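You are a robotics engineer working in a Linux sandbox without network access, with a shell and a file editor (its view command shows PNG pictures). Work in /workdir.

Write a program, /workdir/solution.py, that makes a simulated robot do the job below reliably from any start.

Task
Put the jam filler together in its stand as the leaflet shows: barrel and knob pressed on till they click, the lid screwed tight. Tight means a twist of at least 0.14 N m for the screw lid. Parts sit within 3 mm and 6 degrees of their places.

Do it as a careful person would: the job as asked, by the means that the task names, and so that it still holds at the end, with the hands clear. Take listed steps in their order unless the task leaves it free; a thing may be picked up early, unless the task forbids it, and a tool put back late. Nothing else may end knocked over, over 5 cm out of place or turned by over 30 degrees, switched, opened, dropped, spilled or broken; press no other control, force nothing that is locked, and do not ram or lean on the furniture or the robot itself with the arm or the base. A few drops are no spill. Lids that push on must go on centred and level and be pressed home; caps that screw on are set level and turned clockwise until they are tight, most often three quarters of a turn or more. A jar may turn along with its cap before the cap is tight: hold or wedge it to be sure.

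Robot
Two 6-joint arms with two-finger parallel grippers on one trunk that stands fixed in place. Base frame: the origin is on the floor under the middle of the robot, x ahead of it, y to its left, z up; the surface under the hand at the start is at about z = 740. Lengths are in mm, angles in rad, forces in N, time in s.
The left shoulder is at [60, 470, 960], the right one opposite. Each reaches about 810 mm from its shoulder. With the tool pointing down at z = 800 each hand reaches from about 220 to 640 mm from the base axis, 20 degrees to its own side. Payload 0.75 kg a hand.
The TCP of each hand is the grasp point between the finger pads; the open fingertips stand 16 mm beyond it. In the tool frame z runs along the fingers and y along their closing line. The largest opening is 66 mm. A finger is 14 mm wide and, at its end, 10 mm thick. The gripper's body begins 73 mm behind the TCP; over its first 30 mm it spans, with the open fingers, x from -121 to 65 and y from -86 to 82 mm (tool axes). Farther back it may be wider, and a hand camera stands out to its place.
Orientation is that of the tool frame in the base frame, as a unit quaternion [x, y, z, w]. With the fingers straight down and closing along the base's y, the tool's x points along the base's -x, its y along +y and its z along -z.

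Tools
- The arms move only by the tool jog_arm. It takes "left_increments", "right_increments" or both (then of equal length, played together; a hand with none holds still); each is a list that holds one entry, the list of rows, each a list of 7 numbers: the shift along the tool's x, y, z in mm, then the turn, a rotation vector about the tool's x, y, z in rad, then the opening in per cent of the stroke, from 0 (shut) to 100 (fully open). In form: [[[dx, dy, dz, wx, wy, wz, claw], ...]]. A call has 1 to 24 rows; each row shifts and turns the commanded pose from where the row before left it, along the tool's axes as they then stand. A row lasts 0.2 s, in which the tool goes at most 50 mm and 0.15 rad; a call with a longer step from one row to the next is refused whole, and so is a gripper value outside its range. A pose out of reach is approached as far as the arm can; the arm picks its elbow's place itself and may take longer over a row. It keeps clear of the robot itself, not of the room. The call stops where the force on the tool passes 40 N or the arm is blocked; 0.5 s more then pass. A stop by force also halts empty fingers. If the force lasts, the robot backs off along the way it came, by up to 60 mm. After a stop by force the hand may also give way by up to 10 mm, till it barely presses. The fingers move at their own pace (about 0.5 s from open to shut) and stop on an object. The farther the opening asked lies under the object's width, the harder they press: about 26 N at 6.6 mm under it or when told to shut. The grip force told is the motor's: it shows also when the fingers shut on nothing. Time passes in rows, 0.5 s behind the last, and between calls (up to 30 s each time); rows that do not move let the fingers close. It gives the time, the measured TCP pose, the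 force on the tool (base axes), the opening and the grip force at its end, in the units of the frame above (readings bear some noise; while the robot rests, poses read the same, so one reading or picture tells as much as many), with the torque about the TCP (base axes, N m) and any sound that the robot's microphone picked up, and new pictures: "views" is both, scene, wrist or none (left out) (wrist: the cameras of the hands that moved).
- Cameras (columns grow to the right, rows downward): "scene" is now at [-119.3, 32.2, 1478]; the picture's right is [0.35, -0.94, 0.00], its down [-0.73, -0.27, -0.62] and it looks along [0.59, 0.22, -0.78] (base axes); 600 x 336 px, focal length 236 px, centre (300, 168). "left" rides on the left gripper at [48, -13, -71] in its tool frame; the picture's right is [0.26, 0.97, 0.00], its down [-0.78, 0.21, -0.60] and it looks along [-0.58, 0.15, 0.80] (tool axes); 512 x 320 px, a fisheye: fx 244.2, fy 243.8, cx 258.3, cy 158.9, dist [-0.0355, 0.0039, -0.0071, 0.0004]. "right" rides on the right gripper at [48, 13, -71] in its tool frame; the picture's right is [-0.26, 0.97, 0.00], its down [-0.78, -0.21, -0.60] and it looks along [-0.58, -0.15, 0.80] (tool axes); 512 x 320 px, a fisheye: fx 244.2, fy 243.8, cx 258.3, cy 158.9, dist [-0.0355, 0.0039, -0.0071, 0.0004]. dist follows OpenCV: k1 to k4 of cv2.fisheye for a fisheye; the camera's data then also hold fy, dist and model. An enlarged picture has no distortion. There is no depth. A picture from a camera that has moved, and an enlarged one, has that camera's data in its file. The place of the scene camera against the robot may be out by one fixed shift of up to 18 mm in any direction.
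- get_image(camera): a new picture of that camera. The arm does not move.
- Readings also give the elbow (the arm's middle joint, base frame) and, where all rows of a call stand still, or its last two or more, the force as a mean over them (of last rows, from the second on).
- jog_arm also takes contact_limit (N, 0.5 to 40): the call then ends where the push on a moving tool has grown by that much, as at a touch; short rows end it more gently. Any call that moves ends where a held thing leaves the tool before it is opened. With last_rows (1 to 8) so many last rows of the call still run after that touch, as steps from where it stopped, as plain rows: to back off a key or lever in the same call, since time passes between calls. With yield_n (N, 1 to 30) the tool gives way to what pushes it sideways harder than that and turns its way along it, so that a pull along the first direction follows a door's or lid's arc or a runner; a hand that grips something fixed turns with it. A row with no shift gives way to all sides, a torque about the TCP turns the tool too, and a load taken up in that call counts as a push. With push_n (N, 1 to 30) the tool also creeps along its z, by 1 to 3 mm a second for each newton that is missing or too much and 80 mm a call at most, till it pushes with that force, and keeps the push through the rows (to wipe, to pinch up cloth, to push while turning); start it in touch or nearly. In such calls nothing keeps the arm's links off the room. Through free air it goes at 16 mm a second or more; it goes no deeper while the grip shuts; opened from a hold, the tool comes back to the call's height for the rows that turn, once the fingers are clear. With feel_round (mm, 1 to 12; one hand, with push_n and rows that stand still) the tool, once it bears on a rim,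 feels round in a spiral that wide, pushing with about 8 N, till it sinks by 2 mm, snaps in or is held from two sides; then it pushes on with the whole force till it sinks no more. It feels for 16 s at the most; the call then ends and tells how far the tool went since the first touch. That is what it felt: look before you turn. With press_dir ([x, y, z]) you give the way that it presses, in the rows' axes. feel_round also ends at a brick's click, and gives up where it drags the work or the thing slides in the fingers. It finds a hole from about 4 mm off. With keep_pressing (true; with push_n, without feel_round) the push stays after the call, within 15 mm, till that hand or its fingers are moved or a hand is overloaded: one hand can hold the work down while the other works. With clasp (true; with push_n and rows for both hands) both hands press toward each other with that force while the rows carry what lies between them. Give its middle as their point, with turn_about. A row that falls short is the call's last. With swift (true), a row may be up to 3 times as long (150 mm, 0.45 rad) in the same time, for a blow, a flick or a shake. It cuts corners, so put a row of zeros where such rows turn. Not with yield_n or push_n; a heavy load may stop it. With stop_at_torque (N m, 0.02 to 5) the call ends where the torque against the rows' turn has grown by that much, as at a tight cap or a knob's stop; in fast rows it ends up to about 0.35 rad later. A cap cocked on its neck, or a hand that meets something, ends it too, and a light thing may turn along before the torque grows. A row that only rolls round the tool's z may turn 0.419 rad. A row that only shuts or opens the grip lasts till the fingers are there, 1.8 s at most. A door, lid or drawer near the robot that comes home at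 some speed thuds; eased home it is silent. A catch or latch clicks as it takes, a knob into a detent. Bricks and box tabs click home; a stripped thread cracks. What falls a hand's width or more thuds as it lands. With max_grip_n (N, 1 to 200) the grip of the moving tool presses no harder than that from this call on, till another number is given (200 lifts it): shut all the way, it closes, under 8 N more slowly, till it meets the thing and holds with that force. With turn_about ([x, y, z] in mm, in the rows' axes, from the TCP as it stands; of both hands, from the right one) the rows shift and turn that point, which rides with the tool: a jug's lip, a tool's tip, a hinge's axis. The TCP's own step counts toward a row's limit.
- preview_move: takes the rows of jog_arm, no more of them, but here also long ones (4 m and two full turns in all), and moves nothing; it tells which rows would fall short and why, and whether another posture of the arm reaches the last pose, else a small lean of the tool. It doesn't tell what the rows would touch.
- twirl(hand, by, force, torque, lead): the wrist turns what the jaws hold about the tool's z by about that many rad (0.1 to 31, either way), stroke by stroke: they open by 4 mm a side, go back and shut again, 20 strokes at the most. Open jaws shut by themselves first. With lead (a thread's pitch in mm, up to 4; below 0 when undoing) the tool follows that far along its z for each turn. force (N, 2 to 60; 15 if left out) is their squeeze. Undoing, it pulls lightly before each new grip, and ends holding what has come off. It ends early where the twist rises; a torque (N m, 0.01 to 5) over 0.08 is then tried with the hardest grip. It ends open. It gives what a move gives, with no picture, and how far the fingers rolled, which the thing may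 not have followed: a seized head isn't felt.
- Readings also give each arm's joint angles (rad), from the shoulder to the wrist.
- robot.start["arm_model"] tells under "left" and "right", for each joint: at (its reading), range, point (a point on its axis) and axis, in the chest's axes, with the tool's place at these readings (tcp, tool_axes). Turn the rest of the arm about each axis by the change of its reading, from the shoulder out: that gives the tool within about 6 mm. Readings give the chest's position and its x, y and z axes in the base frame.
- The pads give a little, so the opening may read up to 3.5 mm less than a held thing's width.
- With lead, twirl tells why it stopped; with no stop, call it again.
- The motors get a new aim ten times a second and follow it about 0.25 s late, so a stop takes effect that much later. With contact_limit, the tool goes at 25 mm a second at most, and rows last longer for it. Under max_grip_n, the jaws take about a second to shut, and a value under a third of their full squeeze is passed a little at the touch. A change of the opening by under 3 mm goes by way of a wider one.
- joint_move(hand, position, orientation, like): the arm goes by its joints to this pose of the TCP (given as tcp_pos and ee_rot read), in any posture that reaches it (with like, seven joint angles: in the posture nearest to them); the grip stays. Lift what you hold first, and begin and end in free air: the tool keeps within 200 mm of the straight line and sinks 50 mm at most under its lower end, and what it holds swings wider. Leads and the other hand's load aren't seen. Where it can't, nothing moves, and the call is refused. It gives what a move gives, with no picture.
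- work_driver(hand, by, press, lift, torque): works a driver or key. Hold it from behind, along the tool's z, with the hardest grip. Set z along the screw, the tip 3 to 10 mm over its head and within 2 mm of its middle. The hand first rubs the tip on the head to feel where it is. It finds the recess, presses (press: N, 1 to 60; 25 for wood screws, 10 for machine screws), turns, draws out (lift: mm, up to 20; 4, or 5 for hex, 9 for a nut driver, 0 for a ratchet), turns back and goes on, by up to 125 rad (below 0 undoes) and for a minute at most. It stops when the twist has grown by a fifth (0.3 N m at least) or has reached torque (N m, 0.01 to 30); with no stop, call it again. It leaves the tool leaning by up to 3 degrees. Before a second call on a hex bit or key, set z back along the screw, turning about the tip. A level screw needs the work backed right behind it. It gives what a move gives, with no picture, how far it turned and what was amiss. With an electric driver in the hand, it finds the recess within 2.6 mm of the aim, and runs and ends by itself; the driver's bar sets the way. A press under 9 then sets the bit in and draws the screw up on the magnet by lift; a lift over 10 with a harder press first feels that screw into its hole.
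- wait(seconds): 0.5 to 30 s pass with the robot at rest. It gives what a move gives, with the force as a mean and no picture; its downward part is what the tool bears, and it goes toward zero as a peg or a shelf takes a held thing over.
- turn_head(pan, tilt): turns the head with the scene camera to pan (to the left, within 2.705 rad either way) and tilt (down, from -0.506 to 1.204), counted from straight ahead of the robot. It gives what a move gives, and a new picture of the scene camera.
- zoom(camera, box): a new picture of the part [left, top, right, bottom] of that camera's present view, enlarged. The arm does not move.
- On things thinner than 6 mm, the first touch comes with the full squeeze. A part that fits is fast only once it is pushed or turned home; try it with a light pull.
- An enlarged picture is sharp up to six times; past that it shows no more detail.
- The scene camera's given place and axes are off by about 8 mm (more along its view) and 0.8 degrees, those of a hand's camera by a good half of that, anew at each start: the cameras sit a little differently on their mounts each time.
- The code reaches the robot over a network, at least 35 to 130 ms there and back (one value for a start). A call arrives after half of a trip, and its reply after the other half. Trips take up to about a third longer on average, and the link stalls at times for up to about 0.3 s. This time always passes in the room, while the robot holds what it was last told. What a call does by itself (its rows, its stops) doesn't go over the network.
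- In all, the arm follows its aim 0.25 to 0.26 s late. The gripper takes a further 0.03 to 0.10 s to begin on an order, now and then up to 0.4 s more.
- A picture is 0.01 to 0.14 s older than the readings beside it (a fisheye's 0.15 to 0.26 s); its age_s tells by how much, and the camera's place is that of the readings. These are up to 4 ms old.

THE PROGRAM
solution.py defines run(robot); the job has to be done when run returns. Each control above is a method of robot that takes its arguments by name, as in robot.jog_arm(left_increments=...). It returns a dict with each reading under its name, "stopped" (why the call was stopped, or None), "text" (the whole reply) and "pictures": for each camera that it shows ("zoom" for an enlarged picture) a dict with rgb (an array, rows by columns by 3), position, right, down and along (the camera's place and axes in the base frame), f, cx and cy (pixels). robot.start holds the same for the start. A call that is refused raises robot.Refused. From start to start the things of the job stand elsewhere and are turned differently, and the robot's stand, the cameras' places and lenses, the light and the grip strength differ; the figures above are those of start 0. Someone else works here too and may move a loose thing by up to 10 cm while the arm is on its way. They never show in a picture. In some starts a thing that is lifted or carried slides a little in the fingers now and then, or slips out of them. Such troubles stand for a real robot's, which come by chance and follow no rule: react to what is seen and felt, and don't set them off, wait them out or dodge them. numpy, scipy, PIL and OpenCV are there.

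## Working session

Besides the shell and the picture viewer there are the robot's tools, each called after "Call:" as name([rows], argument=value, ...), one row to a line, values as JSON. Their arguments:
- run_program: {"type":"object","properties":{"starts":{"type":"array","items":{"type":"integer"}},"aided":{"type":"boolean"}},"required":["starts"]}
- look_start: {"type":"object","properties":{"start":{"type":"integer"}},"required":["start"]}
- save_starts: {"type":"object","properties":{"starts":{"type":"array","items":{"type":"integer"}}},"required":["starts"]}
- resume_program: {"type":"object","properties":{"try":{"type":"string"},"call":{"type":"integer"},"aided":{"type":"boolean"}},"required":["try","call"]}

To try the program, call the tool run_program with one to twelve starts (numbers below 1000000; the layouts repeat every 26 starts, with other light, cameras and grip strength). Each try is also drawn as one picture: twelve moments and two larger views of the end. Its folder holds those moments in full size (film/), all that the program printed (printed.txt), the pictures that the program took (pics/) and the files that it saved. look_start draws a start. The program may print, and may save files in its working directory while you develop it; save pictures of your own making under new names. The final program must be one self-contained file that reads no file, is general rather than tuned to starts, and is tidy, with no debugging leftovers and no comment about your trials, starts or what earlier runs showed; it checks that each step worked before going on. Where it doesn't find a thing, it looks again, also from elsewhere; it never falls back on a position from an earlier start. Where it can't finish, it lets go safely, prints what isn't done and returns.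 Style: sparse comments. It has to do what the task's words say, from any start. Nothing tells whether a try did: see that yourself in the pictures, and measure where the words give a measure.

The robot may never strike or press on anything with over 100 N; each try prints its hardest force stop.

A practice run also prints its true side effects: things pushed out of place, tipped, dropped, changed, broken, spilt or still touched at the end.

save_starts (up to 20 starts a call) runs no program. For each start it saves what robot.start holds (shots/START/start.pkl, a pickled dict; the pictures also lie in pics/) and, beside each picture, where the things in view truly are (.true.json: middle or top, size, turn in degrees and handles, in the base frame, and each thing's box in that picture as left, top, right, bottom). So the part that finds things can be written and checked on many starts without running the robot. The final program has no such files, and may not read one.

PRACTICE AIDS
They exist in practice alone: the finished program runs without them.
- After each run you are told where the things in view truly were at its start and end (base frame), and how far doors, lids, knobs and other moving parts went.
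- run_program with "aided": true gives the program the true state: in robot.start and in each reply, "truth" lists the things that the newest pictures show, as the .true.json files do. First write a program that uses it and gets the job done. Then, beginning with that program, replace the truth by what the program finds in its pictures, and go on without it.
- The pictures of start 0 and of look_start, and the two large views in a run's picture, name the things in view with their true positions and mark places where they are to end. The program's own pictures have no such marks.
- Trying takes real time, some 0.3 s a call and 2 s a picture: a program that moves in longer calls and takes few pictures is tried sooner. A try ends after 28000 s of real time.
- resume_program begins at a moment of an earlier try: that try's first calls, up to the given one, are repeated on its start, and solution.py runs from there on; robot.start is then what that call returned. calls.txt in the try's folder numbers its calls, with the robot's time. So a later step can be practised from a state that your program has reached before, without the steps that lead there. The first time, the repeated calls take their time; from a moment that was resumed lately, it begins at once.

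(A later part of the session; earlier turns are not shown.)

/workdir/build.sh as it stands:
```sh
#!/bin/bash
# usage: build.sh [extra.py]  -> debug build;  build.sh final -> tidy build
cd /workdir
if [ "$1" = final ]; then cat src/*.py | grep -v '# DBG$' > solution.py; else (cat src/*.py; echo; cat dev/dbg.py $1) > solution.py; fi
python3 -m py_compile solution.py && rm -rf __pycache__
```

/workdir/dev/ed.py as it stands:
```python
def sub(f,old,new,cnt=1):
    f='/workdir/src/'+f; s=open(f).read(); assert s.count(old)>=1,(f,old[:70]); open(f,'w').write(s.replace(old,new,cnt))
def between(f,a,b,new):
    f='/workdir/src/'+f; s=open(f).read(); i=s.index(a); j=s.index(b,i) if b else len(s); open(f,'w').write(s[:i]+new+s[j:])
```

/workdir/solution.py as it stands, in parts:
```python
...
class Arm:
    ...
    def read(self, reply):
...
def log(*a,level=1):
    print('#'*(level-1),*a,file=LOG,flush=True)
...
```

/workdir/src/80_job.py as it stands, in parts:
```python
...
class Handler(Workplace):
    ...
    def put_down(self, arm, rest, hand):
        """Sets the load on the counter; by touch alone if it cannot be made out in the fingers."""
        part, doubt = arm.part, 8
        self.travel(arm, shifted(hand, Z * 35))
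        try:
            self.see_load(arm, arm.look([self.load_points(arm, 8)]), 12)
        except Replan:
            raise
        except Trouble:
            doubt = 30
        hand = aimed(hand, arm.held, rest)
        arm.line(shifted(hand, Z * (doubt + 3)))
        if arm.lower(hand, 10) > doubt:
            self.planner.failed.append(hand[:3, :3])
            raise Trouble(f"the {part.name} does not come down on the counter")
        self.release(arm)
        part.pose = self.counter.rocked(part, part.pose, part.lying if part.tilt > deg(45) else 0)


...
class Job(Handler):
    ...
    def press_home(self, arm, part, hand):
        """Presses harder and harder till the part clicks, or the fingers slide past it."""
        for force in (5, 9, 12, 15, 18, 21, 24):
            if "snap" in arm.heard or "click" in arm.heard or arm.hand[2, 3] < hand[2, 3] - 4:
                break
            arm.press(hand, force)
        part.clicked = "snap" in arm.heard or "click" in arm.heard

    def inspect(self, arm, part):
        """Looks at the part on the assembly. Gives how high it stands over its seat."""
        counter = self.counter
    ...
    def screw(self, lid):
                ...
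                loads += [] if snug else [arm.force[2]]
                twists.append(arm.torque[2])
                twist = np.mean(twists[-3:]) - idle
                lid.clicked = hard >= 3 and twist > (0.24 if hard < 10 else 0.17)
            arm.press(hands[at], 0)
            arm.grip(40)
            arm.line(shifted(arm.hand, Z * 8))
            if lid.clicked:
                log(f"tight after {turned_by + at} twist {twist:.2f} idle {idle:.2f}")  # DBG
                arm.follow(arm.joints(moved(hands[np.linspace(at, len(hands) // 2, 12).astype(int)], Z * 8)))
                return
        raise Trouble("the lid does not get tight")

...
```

View /tmp/a.png

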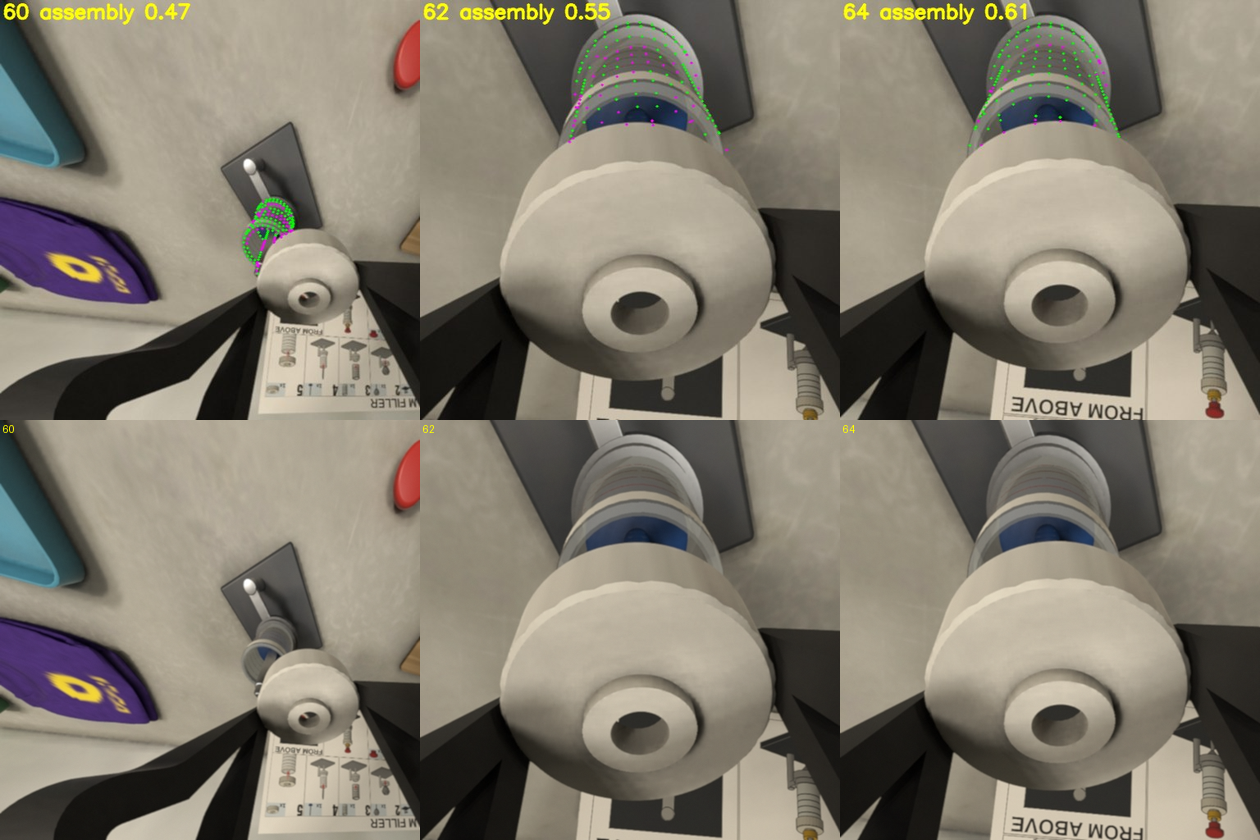

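```bash
cd /workdir; cp -r src bak/src_044; ./build.sh final; python3 dev/lint.py solution.py | grep -v shadows; grep -n "log(\|shot(\|checkpoint\|Counting\|sys\.\|open(\|pickle\|DBG\|truth\|traceback\|print(" solution.py; wc solution.py; sed -n 1,24p solution.py; tail -45 solution.py
```

```text
attrs never read set()
347:        self.log = np.log(self.rgb + 25)
1911:        print("The jam filler is put together.")
1914:        print(f"Stopped, as {trouble}. Not fitted: {', '.join(left) or 'nothing'}.")
 1915 11846 96971 solution.py
"""Assembles the jam filler: nozzle, barrel, piston, lid, collar and knob, in the leaflet's order.

The head camera maps the counter. Each grasp and each fit is then steered by the hand's own
camera, which matches the known shapes against the edges in enlarged pictures.
Lengths are in mm, angles in rad; a pose is a 4x4 matrix.
"""
import itertools
from contextlib import suppress

import cv2
import numpy as np
from numpy.lib.stride_tricks import sliding_window_view
from scipy.optimize import least_squares
from scipy.spatial.transform import Rotation

TABLE = 740.0
X, Y, Z = np.eye(3)
deg = np.radians


class Trouble(Exception):
    """A step did not work."""


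                if part.pose is not None:
                    part.doubted.append(apply(part.pose, part.shape.centre))
                if setbacks > 7:
                    raise
            if part in self.counter.built:
                return
        raise Trouble(f"the {part.name} takes too many moves")

    def confirm(self):
        """A last look, with the hands away, at the whole filler in its stand."""
        shape, T = self.counter.assembly(), self.counter.stand.pose
        view = self.head_view(cloud(apply(T, Z * 115), 150))
        if view.find(shape, T, 25, slack=(20, 0.02))[1] < 0.35:
            raise Trouble("the finished filler cannot be made out in the stand")

    def work(self):
        self.calibrate()
        for part in self.counter.parts:
            self.install(part)
        for arm in self.arms:
            self.park(arm)
        self.confirm()

    def withdraw(self):
        """Puts down what is held and takes the hands away, as far as that can be done."""
        for arm in sorted(self.arms, key=lambda arm: arm.part is None):
            for _ in range(3):
                with suppress(Trouble, self.robot.Refused):
                    self.get_clear(arm)
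                    if arm.part:
                        *_, hand, rest = self.planner.plan(arm.part, aside=True)
                        self.put_down(arm, rest, hand)
                    self.park(arm)
                    break


def run(robot):
    job = Job(robot)
    try:
        job.work()
        print("The jam filler is put together.")
    except Exception as trouble:
        left = [part.name for part in job.counter.parts if part not in job.counter.built]
        print(f"Stopped, as {trouble}. Not fitted: {', '.join(left) or 'nothing'}.")
        job.withdraw()
```

Call:
run_program(starts=[194,195,196,197,198,199,200,201,202,203,205,206])

```text
start 194: the program ran to its end; ended at 685 s after 592 calls; force stops 0; side effects: none; picture: runs/044_start194/film.png
truly, at the start (base frame, mm): filler stand middle [510.0, -247.0, 782.0], turned -15.0 degrees; long nozzle middle [513.0, 299.0, 781.0], turned -117.0 degrees; piston middle [406.0, 60.0, 805.0], turned 62.0 degrees; stop collar middle [479.0, -34.0, 746.0], turned 40.0 degrees; barrel middle [607.0, 83.0, 763.0], turned -96.0 degrees; screw lid middle [425.0, 327.0, 751.0], turned -94.0 degrees; knob middle [367.0, 209.0, 760.0], turned -16.0 degrees; drying board middle [448.0, 138.0, 777.0], turned -91.0 degrees
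truly, at the end (base frame, mm): filler stand middle [510.0, -247.0, 782.0], turned -15.0 degrees; long nozzle middle [507.0, -259.0, 804.0], turned -98.0 degrees; piston middle [506.0, -259.0, 902.0], turned 1.0 degrees; stop collar middle [507.0, -259.0, 931.0], turned 15.0 degrees; barrel middle [507.0, -259.0, 875.0], turned 158.0 degrees; screw lid middle [507.0, -259.0, 914.0], turned -138.0 degrees; knob middle [506.0, -259.0, 959.0], turned -26.0 degrees
The jam filler is put together.

start 195: the program ran to its end; ended at 671 s after 580 calls; force stops 0; side effects: none; picture: runs/044_start195/film.png
truly, at the start (base frame, mm): filler stand middle [373.0, -199.0, 782.0], turned -17.0 degrees; long nozzle middle [562.0, 334.0, 781.0], turned 116.0 degrees; piston middle [338.0, -3.0, 796.0], turned -66.0 degrees; stop collar middle [567.0, 157.0, 746.0], turned -56.0 degrees; barrel middle [470.0, 78.0, 780.0], turned 30.0 degrees; screw lid middle [306.0, 141.0, 751.0], turned -52.0 degrees; knob middle [558.0, 52.0, 751.0], turned 173.0 degrees; drying board middle [440.0, 250.0, 777.0], turned -90.0 degrees
truly, at the end (base frame, mm): filler stand middle [373.0, -199.0, 782.0], turned -17.0 degrees; long nozzle middle [369.0, -211.0, 804.0], turned 35.0 degrees; piston middle [369.0, -211.0, 901.0], turned -97.0 degrees; stop collar middle [369.0, -211.0, 931.0], turned -104.0 degrees; barrel middle [369.0, -211.0, 875.0], turned 0.0 degrees; screw lid middle [369.0, -211.0, 914.0], turned -147.0 degrees; knob middle [369.0, -211.0, 959.0], turned 102.0 degrees
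The jam filler is put together.

start 196: the program ran to its end; ended at 685 s after 579 calls; force stops 0; side effects: none; picture: runs/044_start196/film.png
truly, at the start (base frame, mm): filler stand middle [530.0, -211.0, 782.0], turned -3.0 degrees; long nozzle middle [424.0, 126.0, 790.0], turned 143.0 degrees; piston middle [352.0, 222.0, 796.0], turned 82.0 degrees; stop collar middle [564.0, 79.0, 755.0], turned -121.0 degrees; barrel middle [428.0, 208.0, 789.0], turned 80.0 degrees; screw lid middle [466.0, 330.0, 751.0], turned -131.0 degrees; knob middle [497.0, 35.0, 760.0], turned 84.0 degrees; drying board middle [490.0, 150.0, 777.0], turned -90.0 degrees
truly, at the end (base frame, mm): filler stand middle [530.0, -211.0, 782.0], turned -3.0 degrees; long nozzle middle [528.0, -224.0, 804.0], turned 170.0 degrees; piston middle [528.0, -224.0, 902.0], turned 31.0 degrees; stop collar middle [528.0, -225.0, 931.0], turned -144.0 degrees; barrel middle [528.0, -224.0, 875.0], turned 30.0 degrees; screw lid middle [528.0, -224.0, 914.0], turned -124.0 degrees; knob middle [528.0, -224.0, 959.0], turned 61.0 degrees
The jam filler is put together.

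start 197: the program ran to its end; ended at 526 s after 463 calls; force stops 0; side effects: none; picture: runs/044_start197/film.png
truly, at the start (base frame, mm): filler stand middle [382.0, 7.0, 782.0], turned 179.0 degrees; long nozzle middle [354.0, 206.0, 790.0], turned -72.0 degrees; piston middle [545.0, -75.0, 796.0], turned 46.0 degrees; stop collar middle [582.0, 339.0, 746.0], turned 101.0 degrees; barrel middle [461.0, 222.0, 789.0], turned 131.0 degrees; screw lid middle [306.0, 296.0, 751.0], turned -64.0 degrees; knob middle [374.0, 376.0, 760.0], turned 27.0 degrees; drying board middle [440.0, 250.0, 777.0], turned -90.0 degrees; filler leaflet middle [763.0, 69.0, 873.0], turned -102.0 degrees
truly, at the end (base frame, mm): filler stand middle [382.0, 7.0, 782.0], turned 179.0 degrees; long nozzle middle [383.0, 20.0, 804.0], turned -159.0 degrees; piston middle [383.0, 20.0, 901.0], turned 52.0 degrees; stop collar middle [383.0, 20.0, 931.0], turned -179.0 degrees; barrel middle [383.0, 20.0, 875.0], turned 97.0 degrees; screw lid middle [383.0, 20.0, 914.0], turned 8.0 degrees; knob middle [383.0, 20.0, 959.0], turned -94.0 degrees
The jam filler is put together.

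start 198: the program ran to its end; ended at 694 s after 586 calls; force stops 0; side effects: none; picture: runs/044_start198/film.png
truly, at the start (base frame, mm): filler stand middle [513.0, -146.0, 782.0], turned 47.0 degrees; long nozzle middle [502.0, 215.0, 790.0], turned -74.0 degrees; piston middle [353.0, 273.0, 796.0], turned 29.0 degrees; stop collar middle [419.0, 87.0, 755.0], turned -22.0 degrees; barrel middle [580.0, 198.0, 789.0], turned 49.0 degrees; screw lid middle [356.0, 167.0, 751.0], turned 169.0 degrees; knob middle [527.0, 21.0, 751.0], turned -178.0 degrees; drying board middle [490.0, 200.0, 777.0], turned -90.0 degrees
truly, at the end (base frame, mm): filler stand middle [513.0, -146.0, 782.0], turned 47.0 degrees; long nozzle middle [521.0, -155.0, 804.0], turned -176.0 degrees; piston middle [521.0, -156.0, 901.0], turned -54.0 degrees; stop collar middle [521.0, -156.0, 931.0], turned -48.0 degrees; barrel middle [521.0, -155.0, 875.0], turned -11.0 degrees; screw lid middle [521.0, -155.0, 914.0], turned 65.0 degrees; knob middle [521.0, -156.0, 959.0], turned 170.0 degrees
The jam filler is put together.

start 199: the program ran to its end; ended at 783 s after 625 calls; force stops 0; side effects: none; picture: runs/044_start199/film.png
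truly, at the start (base frame, mm): filler stand middle [490.0, -160.0, 782.0], turned 143.0 degrees; long nozzle middle [352.0, 302.0, 781.0], turned -70.0 degrees; piston middle [358.0, 167.0, 796.0], turned -178.0 degrees; stop collar middle [459.0, 155.0, 755.0], turned 39.0 degrees; barrel middle [631.0, 250.0, 780.0], turned 22.0 degrees; screw lid middle [503.0, 328.0, 760.0], turned -3.0 degrees; knob middle [423.0, 319.0, 760.0], turned 1.0 degrees; drying board middle [490.0, 200.0, 777.0], turned -90.0 degrees
truly, at the end (base frame, mm): filler stand middle [490.0, -160.0, 782.0], turned 143.0 degrees; long nozzle middle [498.0, -150.0, 804.0], turned -65.0 degrees; piston middle [497.0, -150.0, 902.0], turned 144.0 degrees; stop collar middle [497.0, -150.0, 931.0], turned 6.0 degrees; barrel middle [498.0, -150.0, 875.0], turned -36.0 degrees; screw lid middle [498.0, -150.0, 914.0], turned -35.0 degrees; knob middle [497.0, -150.0, 959.0], turned 18.0 degrees
The jam filler is put together.

start 200: the program ran to its end; ended at 693 s after 598 calls; force stops 0; side effects: none; picture: runs/044_start200/film.png
truly, at the start (base frame, mm): filler stand middle [494.0, -193.0, 782.0], turned 78.0 degrees; long nozzle middle [566.0, 238.0, 781.0], turned -62.0 degrees; piston middle [530.0, 146.0, 805.0], turned -64.0 degrees; stop collar middle [428.0, 54.0, 746.0], turned -88.0 degrees; barrel middle [370.0, 387.0, 780.0], turned -176.0 degrees; screw lid middle [615.0, 341.0, 751.0], turned -108.0 degrees; knob middle [320.0, 140.0, 755.0], turned -101.0 degrees; drying board middle [440.0, 200.0, 777.0], turned -90.0 degrees; filler leaflet middle [751.0, 63.0, 873.0], turned -96.0 degrees
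truly, at the end (base frame, mm): filler stand middle [494.0, -193.0, 782.0], turned 78.0 degrees; long nozzle middle [506.0, -196.0, 804.0], turned -51.0 degrees; piston middle [506.0, -196.0, 901.0], turned -135.0 degrees; stop collar middle [507.0, -196.0, 931.0], turned -135.0 degrees; barrel middle [506.0, -196.0, 875.0], turned 41.0 degrees; screw lid middle [506.0, -196.0, 914.0], turned 179.0 degrees; knob middle [506.0, -196.0, 959.0], turned 27.0 degrees
The jam filler is put together.

start 201: the program ran to its end; ended at 724 s after 613 calls; force stops 0; side effects: none; picture: runs/044_start201/film.png
truly, at the start (base frame, mm): filler stand middle [412.0, -145.0, 782.0], turned 26.0 degrees; long nozzle middle [568.0, 229.0, 781.0], turned -77.0 degrees; piston middle [423.0, 387.0, 796.0], turned 94.0 degrees; stop collar middle [489.0, 121.0, 755.0], turned 162.0 degrees; barrel middle [307.0, 1.0, 780.0], turned -25.0 degrees; screw lid middle [344.0, 376.0, 751.0], turned -77.0 degrees; knob middle [549.0, -16.0, 751.0], turned 4.0 degrees; drying board middle [457.0, 180.0, 777.0], turned -89.0 degrees
truly, at the end (base frame, mm): filler stand middle [474.0, -113.0, 782.0], turned 25.0 degrees; long nozzle middle [479.0, -125.0, 804.0], turned -76.0 degrees; piston middle [479.0, -125.0, 901.0], turned -12.0 degrees; stop collar middle [479.0, -125.0, 931.0], turned 138.0 degrees; barrel middle [479.0, -125.0, 875.0], turned -58.0 degrees; screw lid middle [479.0, -125.0, 914.0], turned 88.0 degrees; knob middle [479.0, -125.0, 959.0], turned -42.0 degrees
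The jam filler is put together.

start 202: the program ran to its end; ended at 694 s after 550 calls; force stops 0; side effects: none; picture: runs/044_start202/film.png
truly, at the start (base frame, mm): filler stand middle [407.0, -249.0, 782.0], turned -5.0 degrees; long nozzle middle [529.0, 151.0, 790.0], turned -14.0 degrees; piston middle [449.0, 196.0, 805.0], turned 130.0 degrees; stop collar middle [532.0, 267.0, 755.0], turned -13.0 degrees; barrel middle [301.0, 309.0, 780.0], turned 102.0 degrees; screw lid middle [316.0, 141.0, 751.0], turned -157.0 degrees; knob middle [477.0, -55.0, 751.0], turned 76.0 degrees; drying board middle [451.0, 136.0, 777.0], turned -88.0 degrees
truly, at the end (base frame, mm): filler stand middle [407.0, -249.0, 782.0], turned -5.0 degrees; long nozzle middle [405.0, -261.0, 804.0], turned 170.0 degrees; piston middle [404.0, -262.0, 902.0], turned 30.0 degrees; stop collar middle [405.0, -261.0, 931.0], turned 30.0 degrees; barrel middle [405.0, -261.0, 875.0], turned 52.0 degrees; screw lid middle [405.0, -261.0, 914.0], turned -174.0 degrees; knob middle [404.0, -262.0, 959.0], turned 63.0 degrees
The jam filler is put together.

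start 203: the program ran to its end; ended at 592 s after 515 calls; force stops 0; side effects: none; picture: runs/044_start203/film.png
truly, at the start (base frame, mm): filler stand middle [508.0, -204.0, 782.0], turned 120.0 degrees; long nozzle middle [539.0, 76.0, 781.0], turned -100.0 degrees; piston middle [555.0, -51.0, 796.0], turned -15.0 degrees; stop collar middle [299.0, 113.0, 746.0], turned -44.0 degrees; barrel middle [537.0, 384.0, 780.0], turned -173.0 degrees; screw lid middle [397.0, 40.0, 760.0], turned 47.0 degrees; knob middle [601.0, 225.0, 751.0], turned -48.0 degrees; drying board middle [440.0, 150.0, 777.0], turned -90.0 degrees
truly, at the end (base frame, mm): filler stand middle [507.0, -204.0, 782.0], turned 120.0 degrees; long nozzle middle [518.0, -198.0, 804.0], turned -63.0 degrees; piston middle [518.0, -199.0, 901.0], turned -47.0 degrees; stop collar middle [518.0, -199.0, 931.0], turned -111.0 degrees; barrel middle [518.0, -198.0, 875.0], turned 126.0 degrees; screw lid middle [518.0, -198.0, 914.0], turned -2.0 degrees; knob middle [518.0, -199.0, 959.0], turned -83.0 degrees
The jam filler is put together.

start 205: the program ran to its end; ended at 864 s after 702 calls; force stops 0; side effects: none; picture: runs/044_start205/film.png
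truly, at the start (base frame, mm): filler stand middle [375.0, -180.0, 782.0], turned -81.0 degrees; long nozzle middle [554.0, -24.0, 781.0], turned 4.0 degrees; piston middle [597.0, 175.0, 796.0], turned -141.0 degrees; stop collar middle [293.0, 330.0, 746.0], turned -174.0 degrees; barrel middle [465.0, 119.0, 789.0], turned -155.0 degrees; screw lid middle [389.0, 312.0, 760.0], turned 126.0 degrees; knob middle [476.0, 197.0, 760.0], turned -3.0 degrees; drying board middle [440.0, 200.0, 777.0], turned -90.0 degrees
truly, at the end (base frame, mm): filler stand middle [375.0, -180.0, 782.0], turned -81.0 degrees; long nozzle middle [362.0, -183.0, 804.0], turned 157.0 degrees; piston middle [362.0, -183.0, 902.0], turned 171.0 degrees; stop collar middle [362.0, -184.0, 931.0], turned -107.0 degrees; barrel middle [362.0, -183.0, 875.0], turned 102.0 degrees; screw lid middle [362.0, -183.0, 914.0], turned 100.0 degrees; knob middle [362.0, -183.0, 959.0], turned 5.0 degrees
The jam filler is put together.

start 206: the program ran to its end; ended at 645 s after 540 calls; force stops 0; side effects: none; picture: runs/044_start206/film.png
truly, at the start (base frame, mm): filler stand middle [431.0, -154.0, 782.0], turned 130.0 degrees; long nozzle middle [390.0, 315.0, 790.0], turned 44.0 degrees; piston middle [312.0, 94.0, 796.0], turned -112.0 degrees; stop collar middle [488.0, 362.0, 746.0], turned -156.0 degrees; barrel middle [434.0, 205.0, 789.0], turned -152.0 degrees; screw lid middle [389.0, 107.0, 760.0], turned -132.0 degrees; knob middle [494.0, -2.0, 751.0], turned -25.0 degrees; drying board middle [440.0, 200.0, 777.0], turned -90.0 degrees; filler leaflet middle [741.0, 80.0, 873.0], turned -93.0 degrees
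truly, at the end (base frame, mm): filler stand middle [379.0, -133.0, 782.0], turned 131.0 degrees; long nozzle middle [389.0, -124.0, 804.0], turned 88.0 degrees; piston middle [388.0, -124.0, 902.0], turned -155.0 degrees; stop collar middle [389.0, -124.0, 931.0], turned -176.0 degrees; barrel middle [389.0, -124.0, 875.0], turned -178.0 degrees; screw lid middle [389.0, -124.0, 914.0], turned 168.0 degrees; knob middle [388.0, -124.0, 959.0], turned -58.0 degrees
The jam filler is put together.
```

```bash
cd /workdir; ls runs/044_start201 | head; head -c 900 runs/044_start201/calls.txt; echo; grep -o "snap\|thud\|click\|left the tool\|stopped[^)]*)" runs/044_start201/calls.txt | sort | uniq -c; ls runs/044_start201/pics | wc -l; ls runs/044_start201/pics | head -8; ls runs/044_start201/film
```

```text
calls.txt
film
film.png
pics
printed.txt
solution.py
1 2.1 s joint_move
2 4.4 s joint_move
3 5.6 s turn_head
4 6.6 s zoom
5 6.6 s zoom
6 6.7 s zoom
7 6.8 s zoom
8 6.9 s zoom
9 7.0 s zoom
10 29.4 s joint_move
11 30.3 s jog_arm
12 31.4 s wait
13 31.4 s zoom
14 32.7 s jog_arm
15 33.7 s wait
16 33.8 s zoom
17 36.9 s joint_move
18 38.4 s joint_move
19 39.3 s jog_arm
20 40.4 s wait
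21 40.4 s zoom
22 41.5 s jog_arm
23 42.6 s wait
24 42.6 s zoom
25 45.7 s joint_move
26 47.4 s joint_move
27 49.1 s joint_move
28 50.1 s jog_arm
29 51.1 s wait
30 51.2 s zoom
31 52.3 s jog_arm
32 53.3 s wait
33 53.4 s zoom
34 56.1 s joint_move
35 57.0 s jog_arm
36 58.1 s wait
37 58.1 s zoom
38 59.2 s jog_arm
39 60.3 s wait
40 60.3 s zoom
41 63.2 s joint_move
42 65.1 s joint_move
43 66.0 s jog_arm
44 67.1 s wait
45 67.1 s zoom
46 68.3 s jog_arm
47 69.3 s wait
48 69.4 s zoom
49 72.3 s joint_move
50 73.4 s turn_head
51 73.5 s zoom
52 73.5 s zoom
53 73.5 s zoom
54 73.6 s z
190
000_left.json
000_left.png
000_right.json
000_right.png
000_scene.json
000_scene.png
003_scene.json
003_scene.png
00_0s.png
01_43s.png
02_69s.png
03_121s.png
04_153s.png
05_197s.png
06_259s.png
07_322s.png
08_397s.png
09_492s.png
10_610s.png
11_724s.png
```

```bash
cd /workdir; python3 - <<'E'
from PIL import Image, ImageDraw
import glob,os
W=Image.new('RGB',(4*330,4*220))
k=0
for s in (201,206):
    for f in sorted(glob.glob(f'runs/044_start{s}/film/*.png'))[1:9]:
        im=Image.open(f).convert('RGB'); w,h=im.size; im=im.crop((int(w*.3),int(h*.12),int(w*.85),int(h*.12+w*.55*2/3))).resize((330,220))
        ImageDraw.Draw(im).text((3,3),f'{s} '+os.path.basename(f),fill=(255,255,0)); W.paste(im,(330*(k%4),220*(k//4))); k+=1
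W.save('/tmp/a.png')
E
for s in 201 206; do grep turn_head runs/044_start$s/calls.txt | tr '\n' ';'; echo; done
```

```text
3 5.6 s turn_head;50 73.4 s turn_head;
3 5.3 s turn_head;46 76.7 s turn_head;
```

View /tmp/a.png

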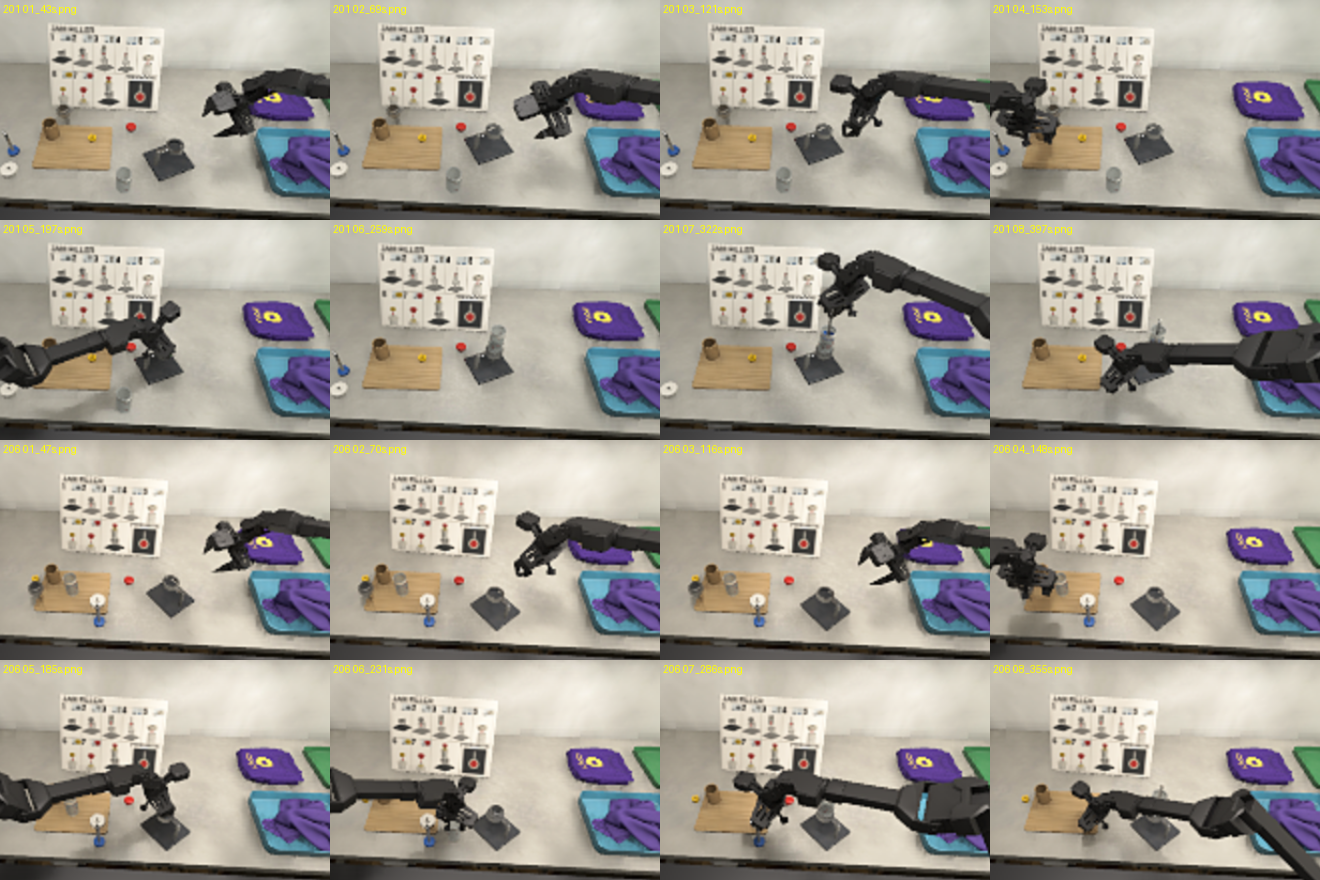

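```bash
cd /workdir; cat > /tmp/e.py <<'E'
exec(open('/workdir/dev/ed.py').read())
f='80_job.py'
sub(f,'''        part.clicked = "snap" in arm.heard or "click" in arm.heard
''','''        part.clicked = "snap" in arm.heard or "click" in arm.heard
        if part.clicked:
            print(f"The {part.name} clicked home.")
''')
sub(f,'''idle {idle:.2f}")  # DBG
''','''idle {idle:.2f}")  # DBG
                print(f"The lid is tight at {twist:.2f} N m.")
''')
sub(f,'''                if setbacks > 7:
                    raise
''','''                if setbacks > 7:
                    raise
                print(f"Looking again for the {part.name}, as {trouble}.")
''')
sub(f,'''            except Replan:
                log("REPLAN", sys.exc_info()[1])  # DBG
                continue
''','''            except Replan as reason:
                log("REPLAN", reason)  # DBG
                print(f"Planning anew, as {reason}.")
''')
E
python3 /tmp/e.py; ./build.sh final; cp -r src bak/src_045; python3 dev/lint.py solution.py | grep -v shadows; sed -n '/def install/,/too many moves/p' solution.py; diff runs/044_start206/solution.py solution.py
```

```text
attrs never read set()
    def install(self, part):
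        self.in_work, self.planner.failed, troubled, setbacks = part, [], False, 0
        for _ in range(30):
            try:
                if troubled:
                    for arm in self.arms:
                        self.get_clear(arm)
                    self.survey()
                troubled = False
                self.advance(part)
            except Replan as reason:
                print(f"Planning anew, as {reason}.")
            except (Trouble, self.robot.Refused) as trouble:
                troubled, setbacks = True, setbacks + 1
                if part.pose is not None:
                    part.doubted.append(apply(part.pose, part.shape.centre))
                if setbacks > 7:
                    raise
                print(f"Looking again for the {part.name}, as {trouble}.")
            if part in self.counter.built:
                return
        raise Trouble(f"the {part.name} takes too many moves")
1742a1743,1744
>         if part.clicked:
>             print(f"The {part.name} clicked home.")
1809a1812
>                 print(f"The lid is tight at {twist:.2f} N m.")
1867,1868c1870,1871
<             except Replan:
<                 continue
---
>             except Replan as reason:
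>                 print(f"Planning anew, as {reason}.")
1874a1878
>                 print(f"Looking again for the {part.name}, as {trouble}.")
```

Call:
run_program(starts=[207,208,210,211,212,213,214,215,216,217,230,235])

```text
start 207: the program ran to its end; ended at 803 s after 702 calls; force stops 0; side effects: none; picture: runs/045_start207/film.png
truly, at the start (base frame, mm): filler stand middle [527.0, -148.0, 782.0], turned 103.0 degrees; long nozzle middle [564.0, 134.0, 790.0], turned 108.0 degrees; piston middle [356.0, 315.0, 796.0], turned 123.0 degrees; stop collar middle [464.0, 254.0, 755.0], turned -107.0 degrees; barrel middle [530.0, 334.0, 780.0], turned -63.0 degrees; screw lid middle [377.0, 169.0, 756.0], turned -79.0 degrees; knob middle [488.0, 52.0, 760.0], turned 110.0 degrees; drying board middle [490.0, 150.0, 777.0], turned -90.0 degrees
truly, at the end (base frame, mm): filler stand middle [527.0, -148.0, 782.0], turned 103.0 degrees; long nozzle middle [538.0, -146.0, 804.0], turned 45.0 degrees; piston middle [538.0, -146.0, 902.0], turned 16.0 degrees; stop collar middle [538.0, -147.0, 931.0], turned 175.0 degrees; barrel middle [538.0, -146.0, 875.0], turned 172.0 degrees; screw lid middle [538.0, -146.0, 914.0], turned -94.0 degrees; knob middle [538.0, -146.0, 959.0], turned 98.0 degrees
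Looking again for the barrel, as the barrel is not where it was.
The barrel clicked home.
The lid is tight at 0.25 N m.
The knob clicked home.
The jam filler is put together.

start 208: the program ran to its end; ended at 677 s after 582 calls; force stops 0; side effects: none; picture: runs/045_start208/film.png
truly, at the start (base frame, mm): filler stand middle [434.0, -158.0, 782.0], turned -121.0 degrees; long nozzle middle [534.0, 315.0, 781.0], turned 104.0 degrees; piston middle [477.0, -25.0, 796.0], turned 44.0 degrees; stop collar middle [600.0, 58.0, 751.0], turned -106.0 degrees; barrel middle [338.0, 176.0, 763.0], turned 79.0 degrees; screw lid middle [389.0, 319.0, 751.0], turned 1.0 degrees; knob middle [352.0, 69.0, 751.0], turned 69.0 degrees; drying board middle [501.0, 160.0, 777.0], turned -93.0 degrees
truly, at the end (base frame, mm): filler stand middle [434.0, -158.0, 782.0], turned -121.0 degrees; long nozzle middle [423.0, -151.0, 804.0], turned 129.0 degrees; piston middle [423.0, -151.0, 901.0], turned 36.0 degrees; stop collar middle [423.0, -151.0, 931.0], turned -92.0 degrees; barrel middle [423.0, -151.0, 875.0], turned -127.0 degrees; screw lid middle [423.0, -151.0, 914.0], turned 59.0 degrees; knob middle [423.0, -151.0, 959.0], turned 47.0 degrees
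The barrel clicked home.
The lid is tight at 0.25 N m.
The knob clicked home.
The jam filler is put together.

start 210: the program ran to its end; ended at 559 s after 478 calls; force stops 0; side effects: none; picture: runs/045_start210/film.png
truly, at the start (base frame, mm): filler stand middle [344.0, 18.0, 782.0], turned -162.0 degrees; long nozzle middle [561.0, 303.0, 781.0], turned 37.0 degrees; piston middle [317.0, 232.0, 796.0], turned -161.0 degrees; stop collar middle [556.0, -51.0, 746.0], turned -162.0 degrees; barrel middle [558.0, 28.0, 780.0], turned 56.0 degrees; screw lid middle [306.0, 156.0, 751.0], turned -63.0 degrees; knob middle [526.0, 195.0, 760.0], turned 173.0 degrees; drying board middle [440.0, 250.0, 777.0], turned -90.0 degrees; filler leaflet middle [722.0, 106.0, 873.0], turned -91.0 degrees
truly, at the end (base frame, mm): filler stand middle [344.0, 18.0, 782.0], turned -162.0 degrees; long nozzle middle [339.0, 29.0, 804.0], turned -25.0 degrees; piston middle [338.0, 30.0, 901.0], turned 154.0 degrees; stop collar middle [338.0, 30.0, 931.0], turned -136.0 degrees; barrel middle [339.0, 29.0, 875.0], turned -4.0 degrees; screw lid middle [339.0, 29.0, 914.0], turned -3.0 degrees; knob middle [338.0, 30.0, 959.0], turned 131.0 degrees
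The barrel clicked home.
The lid is tight at 0.24 N m.
The knob clicked home.
The jam filler is put together.

start 211: the program ran to its end; ended at 628 s after 543 calls; force stops 0; side effects: none; picture: runs/045_start211/film.png
truly, at the start (base frame, mm): filler stand middle [369.0, -191.0, 782.0], turned 169.0 degrees; long nozzle middle [314.0, 339.0, 781.0], turned 113.0 degrees; piston middle [395.0, 273.0, 805.0], turned 102.0 degrees; stop collar middle [453.0, 434.0, 754.0], turned -29.0 degrees; barrel middle [505.0, 20.0, 780.0], turned 25.0 degrees; screw lid middle [350.0, 118.0, 751.0], turned -93.0 degrees; knob middle [520.0, 108.0, 751.0], turned -161.0 degrees; drying board middle [440.0, 300.0, 777.0], turned -90.0 degrees
truly, at the end (base frame, mm): filler stand middle [369.0, -191.0, 782.0], turned 169.0 degrees; long nozzle middle [372.0, -178.0, 804.0], turned 148.0 degrees; piston middle [371.0, -178.0, 901.0], turned 31.0 degrees; stop collar middle [371.0, -178.0, 931.0], turned 147.0 degrees; barrel middle [372.0, -178.0, 875.0], turned -33.0 degrees; screw lid middle [372.0, -178.0, 914.0], turned -159.0 degrees; knob middle [371.0, -178.0, 959.0], turned 175.0 degrees; drying board middle [440.0, 300.0, 777.0], turned -90.0 degrees
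The barrel clicked home.
The lid is tight at 0.28 N m.
The knob clicked home.
The jam filler is put together.

start 212: the program ran to its end; ended at 724 s after 621 calls; force stops 0; side effects: none; picture: runs/045_start212/film.png
truly, at the start (base frame, mm): filler stand middle [491.0, -142.0, 782.0], turned -17.0 degrees; long nozzle middle [658.0, 75.0, 781.0], turned -42.0 degrees; piston middle [346.0, 312.0, 744.0], turned 118.0 degrees; stop collar middle [557.0, 357.0, 746.0], turned 151.0 degrees; barrel middle [408.0, 130.0, 780.0], turned -111.0 degrees; screw lid middle [524.0, 47.0, 756.0], turned -93.0 degrees; knob middle [436.0, 45.0, 751.0], turned 90.0 degrees; drying board middle [540.0, 200.0, 777.0], turned -90.0 degrees
truly, at the end (base frame, mm): filler stand middle [491.0, -141.0, 782.0], turned -17.0 degrees; long nozzle middle [488.0, -154.0, 804.0], turned -77.0 degrees; piston middle [488.0, -154.0, 901.0], turned 163.0 degrees; stop collar middle [488.0, -154.0, 931.0], turned 155.0 degrees; barrel middle [488.0, -154.0, 875.0], turned 164.0 degrees; screw lid middle [488.0, -154.0, 914.0], turned -113.0 degrees; knob middle [488.0, -154.0, 959.0], turned 73.0 degrees
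The barrel clicked home.
The lid is tight at 0.27 N m.
The knob clicked home.
The jam filler is put together.

start 213: the program ran to its end; ended at 718 s after 582 calls; force stops 0; side effects: none; picture: runs/045_start213/film.png
truly, at the start (base frame, mm): filler stand middle [522.0, -222.0, 782.0], turned -113.0 degrees; long nozzle middle [496.0, 152.0, 790.0], turned 34.0 degrees; piston middle [593.0, 177.0, 796.0], turned 144.0 degrees; stop collar middle [538.0, 2.0, 746.0], turned -146.0 degrees; barrel middle [436.0, 385.0, 780.0], turned -16.0 degrees; screw lid middle [312.0, 216.0, 751.0], turned 32.0 degrees; knob middle [375.0, 129.0, 760.0], turned 140.0 degrees; drying board middle [440.0, 200.0, 777.0], turned -90.0 degrees
truly, at the end (base frame, mm): filler stand middle [522.0, -222.0, 782.0], turned -113.0 degrees; long nozzle middle [510.0, -217.0, 804.0], turned 107.0 degrees; piston middle [510.0, -218.0, 901.0], turned 64.0 degrees; stop collar middle [510.0, -218.0, 931.0], turned -164.0 degrees; barrel middle [510.0, -217.0, 875.0], turned -84.0 degrees; screw lid middle [510.0, -217.0, 914.0], turned 38.0 degrees; knob middle [510.0, -218.0, 959.0], turned 111.0 degrees
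The barrel clicked home.
Looking again for the lid, as the lid is not where it was.
The lid is tight at 0.28 N m.
The knob clicked home.
The jam filler is put together.

start 214: the program ran to its end; ended at 683 s after 572 calls; force stops 0; side effects: none; picture: runs/045_start214/film.png
truly, at the start (base frame, mm): filler stand middle [418.0, -115.0, 782.0], turned -152.0 degrees; long nozzle middle [310.0, 131.0, 781.0], turned 8.0 degrees; piston middle [519.0, 110.0, 805.0], turned -105.0 degrees; stop collar middle [445.0, 150.0, 755.0], turned 65.0 degrees; barrel middle [471.0, 239.0, 789.0], turned -142.0 degrees; screw lid middle [449.0, 343.0, 757.0], turned 68.0 degrees; knob middle [335.0, 42.0, 751.0], turned -37.0 degrees; drying board middle [440.0, 200.0, 777.0], turned -90.0 degrees
truly, at the end (base frame, mm): filler stand middle [418.0, -115.0, 782.0], turned -152.0 degrees; long nozzle middle [412.0, -105.0, 804.0], turned 2.0 degrees; piston middle [411.0, -105.0, 902.0], turned -137.0 degrees; stop collar middle [412.0, -105.0, 931.0], turned 44.0 degrees; barrel middle [412.0, -105.0, 875.0], turned -114.0 degrees; screw lid middle [412.0, -105.0, 914.0], turned 111.0 degrees; knob middle [411.0, -105.0, 959.0], turned -53.0 degrees
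The barrel clicked home.
The lid is tight at 0.31 N m.
The knob clicked home.
The jam filler is put together.

start 215: the program ran to its end; ended at 724 s after 604 calls; force stops 0; side effects: none; picture: runs/045_start215/film.png
truly, at the start (base frame, mm): filler stand middle [382.0, -123.0, 782.0], turned -71.0 degrees; long nozzle middle [490.0, 231.0, 790.0], turned 30.0 degrees; piston middle [342.0, 41.0, 796.0], turned -85.0 degrees; stop collar middle [466.0, 399.0, 746.0], turned -19.0 degrees; barrel middle [603.0, 155.0, 763.0], turned -87.0 degrees; screw lid middle [299.0, 156.0, 751.0], turned 92.0 degrees; knob middle [525.0, 78.0, 760.0], turned -97.0 degrees; drying board middle [440.0, 200.0, 777.0], turned -90.0 degrees
truly, at the end (base frame, mm): filler stand middle [382.0, -123.0, 782.0], turned -71.0 degrees; long nozzle middle [370.0, -128.0, 804.0], turned 45.0 degrees; piston middle [369.0, -128.0, 902.0], turned -114.0 degrees; stop collar middle [369.0, -128.0, 931.0], turned 6.0 degrees; barrel middle [370.0, -128.0, 875.0], turned -115.0 degrees; screw lid middle [370.0, -128.0, 914.0], turned 137.0 degrees; knob middle [369.0, -128.0, 959.0], turned -102.0 degrees
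The barrel clicked home.
The lid is tight at 0.27 N m.
The knob clicked home.
The jam filler is put together.

start 216: the program ran to its end; ended at 702 s after 599 calls; force stops 0; side effects: none; picture: runs/045_start216/film.png
truly, at the start (base frame, mm): filler stand middle [514.0, -247.0, 782.0], turned 127.0 degrees; long nozzle middle [502.0, 180.0, 790.0], turned 32.0 degrees; piston middle [610.0, 27.0, 766.0], turned -62.0 degrees; stop collar middle [339.0, 79.0, 753.0], turned -119.0 degrees; barrel middle [302.0, 210.0, 780.0], turned 16.0 degrees; screw lid middle [420.0, 322.0, 751.0], turned -24.0 degrees; knob middle [349.0, -121.0, 751.0], turned 106.0 degrees; drying board middle [440.0, 150.0, 777.0], turned -90.0 degrees; filler leaflet middle [751.0, -22.0, 873.0], turned -86.0 degrees
truly, at the end (base frame, mm): filler stand middle [514.0, -247.0, 782.0], turned 127.0 degrees; long nozzle middle [524.0, -240.0, 804.0], turned -156.0 degrees; piston middle [524.0, -240.0, 901.0], turned 61.0 degrees; stop collar middle [524.0, -240.0, 931.0], turned 92.0 degrees; barrel middle [524.0, -240.0, 875.0], turned -95.0 degrees; screw lid middle [524.0, -240.0, 914.0], turned -45.0 degrees; knob middle [524.0, -240.0, 959.0], turned 145.0 degrees
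The barrel clicked home.
The lid is tight at 0.31 N m.
The knob clicked home.
The jam filler is put together.

start 217: the program ran to its end; ended at 714 s after 594 calls; force stops 0; side effects: none; picture: runs/045_start217/film.png
truly, at the start (base frame, mm): filler stand middle [487.0, -129.0, 782.0], turned -100.0 degrees; long nozzle middle [565.0, 253.0, 781.0], turned 149.0 degrees; piston middle [583.0, 140.0, 796.0], turned -153.0 degrees; stop collar middle [408.0, 82.0, 755.0], turned 165.0 degrees; barrel middle [308.0, 235.0, 780.0], turned -115.0 degrees; screw lid middle [300.0, 122.0, 751.0], turned 78.0 degrees; knob middle [383.0, 25.0, 751.0], turned 19.0 degrees; drying board middle [440.0, 200.0, 777.0], turned -90.0 degrees; filler leaflet middle [737.0, 69.0, 873.0], turned -86.0 degrees
truly, at the end (base frame, mm): filler stand middle [487.0, -129.0, 782.0], turned -100.0 degrees; long nozzle middle [474.0, -128.0, 804.0], turned 72.0 degrees; piston middle [474.0, -128.0, 902.0], turned 151.0 degrees; stop collar middle [473.0, -128.0, 931.0], turned 154.0 degrees; barrel middle [474.0, -128.0, 875.0], turned -98.0 degrees; screw lid middle [474.0, -128.0, 914.0], turned -30.0 degrees; knob middle [474.0, -128.0, 959.0], turned 38.0 degrees
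The barrel clicked home.
The lid is tight at 0.27 N m.
Looking again for the knob, as the knob is not where it was.
The knob clicked home.
The jam filler is put together.

start 230: the program ran to its end; ended at 734 s after 607 calls; force stops 0; side effects: none; picture: runs/045_start230/film.png
truly, at the start (base frame, mm): filler stand middle [551.0, -173.0, 782.0], turned 12.0 degrees; long nozzle middle [379.0, 118.0, 781.0], turned -55.0 degrees; piston middle [462.0, 433.0, 752.0], turned 4.0 degrees; stop collar middle [563.0, 114.0, 755.0], turned -135.0 degrees; barrel middle [629.0, 373.0, 763.0], turned 133.0 degrees; screw lid middle [352.0, 312.0, 751.0], turned -90.0 degrees; knob middle [499.0, 17.0, 751.0], turned -20.0 degrees; drying board middle [490.0, 200.0, 777.0], turned -90.0 degrees; filler leaflet middle [770.0, 22.0, 873.0], turned -88.0 degrees
truly, at the end (base frame, mm): filler stand middle [551.0, -173.0, 782.0], turned 12.0 degrees; long nozzle middle [553.0, -185.0, 804.0], turned -142.0 degrees; piston middle [554.0, -186.0, 901.0], turned 136.0 degrees; stop collar middle [553.0, -186.0, 931.0], turned 152.0 degrees; barrel middle [553.0, -185.0, 875.0], turned -7.0 degrees; screw lid middle [553.0, -185.0, 914.0], turned -72.0 degrees; knob middle [554.0, -186.0, 959.0], turned -39.0 degrees
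The barrel clicked home.
The lid is tight at 0.27 N m.
The knob clicked home.
The jam filler is put together.

start 235: the program ran to its end; ended at 1270 s after 841 calls; force stops 0; side effects: none; picture: runs/045_start235/film.png
truly, at the start (base frame, mm): filler stand middle [498.0, -99.0, 782.0], turned -91.0 degrees; long nozzle middle [531.0, 422.0, 781.0], turned 64.0 degrees; piston middle [409.0, 314.0, 805.0], turned -121.0 degrees; stop collar middle [374.0, 451.0, 746.0], turned 4.0 degrees; barrel middle [418.0, 155.0, 789.0], turned 10.0 degrees; screw lid middle [309.0, 190.0, 751.0], turned 38.0 degrees; knob middle [554.0, 76.0, 751.0], turned -31.0 degrees; drying board middle [440.0, 250.0, 777.0], turned -90.0 degrees; filler leaflet middle [736.0, 84.0, 873.0], turned -85.0 degrees
truly, at the end (base frame, mm): filler stand middle [498.0, -99.0, 782.0], turned -91.0 degrees; long nozzle middle [486.0, -100.0, 804.0], turned -143.0 degrees; piston middle [486.0, -100.0, 901.0], turned 132.0 degrees; stop collar middle [487.0, -99.0, 931.0], turned -153.0 degrees; barrel middle [486.0, -100.0, 875.0], turned -77.0 degrees; screw lid middle [486.0, -100.0, 914.0], turned -44.0 degrees; knob middle [485.0, 59.0, 751.0], turned 13.0 degrees
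Looking again for the nozzle, as the nozzle is not where it was.
The barrel clicked home.
The lid is tight at 0.28 N m.
Looking again for the knob, as the left arm was stopped (stopped in row 1 (left hand): the held thing left the tool; the commanded pose is now the measured one).
Planning anew, as the knob lies otherwise than it seemed.
Looking again for the knob, as the knob is not properly between the fingers.
Planning anew, as the knob lies otherwise than it seemed.
Looking again for the knob, as the knob is not properly between the fingers.
Planning anew, as the knob lies otherwise than it seemed.
Looking again for the knob, as the knob is not properly between the fingers.
Looking again for the knob, as the knob is not properly between the fingers.
Looking again for the knob, as the knob is not properly between the fingers.
Planning anew, as the knob lies otherwise than it seemed.
Looking again for the knob, as the knob is not properly between the fingers.
Planning anew, as the knob lies otherwise than it seemed.
Stopped, as the knob is not properly between the fingers. Not fitted: knob.
```

```bash
cd /workdir; cat > dev/pics.py <<'E'
# pics.py run size cols n1 n2 ... : sheet of a try's own pictures
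import sys,glob
from PIL import Image, ImageDraw
d,size,cols=sys.argv[1],int(sys.argv[2]),int(sys.argv[3]); F=[glob.glob(f'/workdir/runs/{d}/pics/{int(n):03d}_*.png')[0] for n in sys.argv[4:]]
W=Image.new('RGB',(size*cols,size*((len(F)+cols-1)//cols)))
for k,f in enumerate(F):
    im=Image.open(f).convert('RGB'); im.thumbnail((size,size)); ImageDraw.Draw(im).text((3,3),f.split('/')[-1],fill=(255,255,0)); W.paste(im,(size*(k%cols),size*(k//cols)))
W.save('/tmp/a.png')
E
awk '$1>640' runs/045_start235/calls.txt | awk '{c=substr($4,1,1); if($4=="joint_move")c="M"; if($4=="zoom")c="z"$1; if($4=="turn_head")c="\nH"; printf "%s ",c}' | sed 's/\(H \)\(z[0-9]* \)\{6\}/H /'; ls runs/045_start235/pics | tail -4
```

```text
M M w z644 j j M M M M w z652 j j w z656 j j j j j j w w j M M 
H j M M w z679 j j M M M w z686 j w z689 j j j w w j M M 
H j M M M w z710 j j M M M w z717 j w z720 j j j j j w w j M M 
H j M w z741 j w z744 j j j w w j M M 
H j M M M w z765 j w z768 j j j j w j M w M M M M 
H j M w z791 j j M M w z797 j w z800 j j j w w j M M 
H j M M w z820 j j M M M w z827 j j w z831 j j j j w j M M M w 878_zoom.json
878_zoom.png
882_zoom.json
882_zoom.png
```

```bash
cd /workdir; ls runs/045_start235/pics/*.png | tail -75 | xargs -n1 basename | tr '\n' ' '
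```

```text
619_zoom.png 623_zoom.png 628_zoom.png 652_zoom.png 657_zoom.png 661_zoom.png 671_zoom.png 678_scene.png 679_zoom.png 680_zoom.png 681_zoom.png 682_zoom.png 683_zoom.png 684_zoom.png 690_zoom.png 699_zoom.png 703_zoom.png 715_scene.png 716_zoom.png 717_zoom.png 718_zoom.png 719_zoom.png 720_zoom.png 721_zoom.png 726_zoom.png 734_zoom.png 737_zoom.png 746_scene.png 747_zoom.png 748_zoom.png 749_zoom.png 750_zoom.png 751_zoom.png 752_zoom.png 758_zoom.png 766_zoom.png 769_zoom.png 780_scene.png 781_zoom.png 782_zoom.png 783_zoom.png 784_zoom.png 785_zoom.png 786_zoom.png 790_zoom.png 793_zoom.png 802_scene.png 803_zoom.png 804_zoom.png 805_zoom.png 806_zoom.png 807_zoom.png 808_zoom.png 814_zoom.png 817_zoom.png 831_scene.png 832_zoom.png 833_zoom.png 834_zoom.png 835_zoom.png 836_zoom.png 837_zoom.png 841_zoom.png 847_zoom.png 850_zoom.png 860_scene.png 861_zoom.png 862_zoom.png 863_zoom.png 864_zoom.png 865_zoom.png 866_zoom.png 871_zoom.png 878_zoom.png 882_zoom.png 
```

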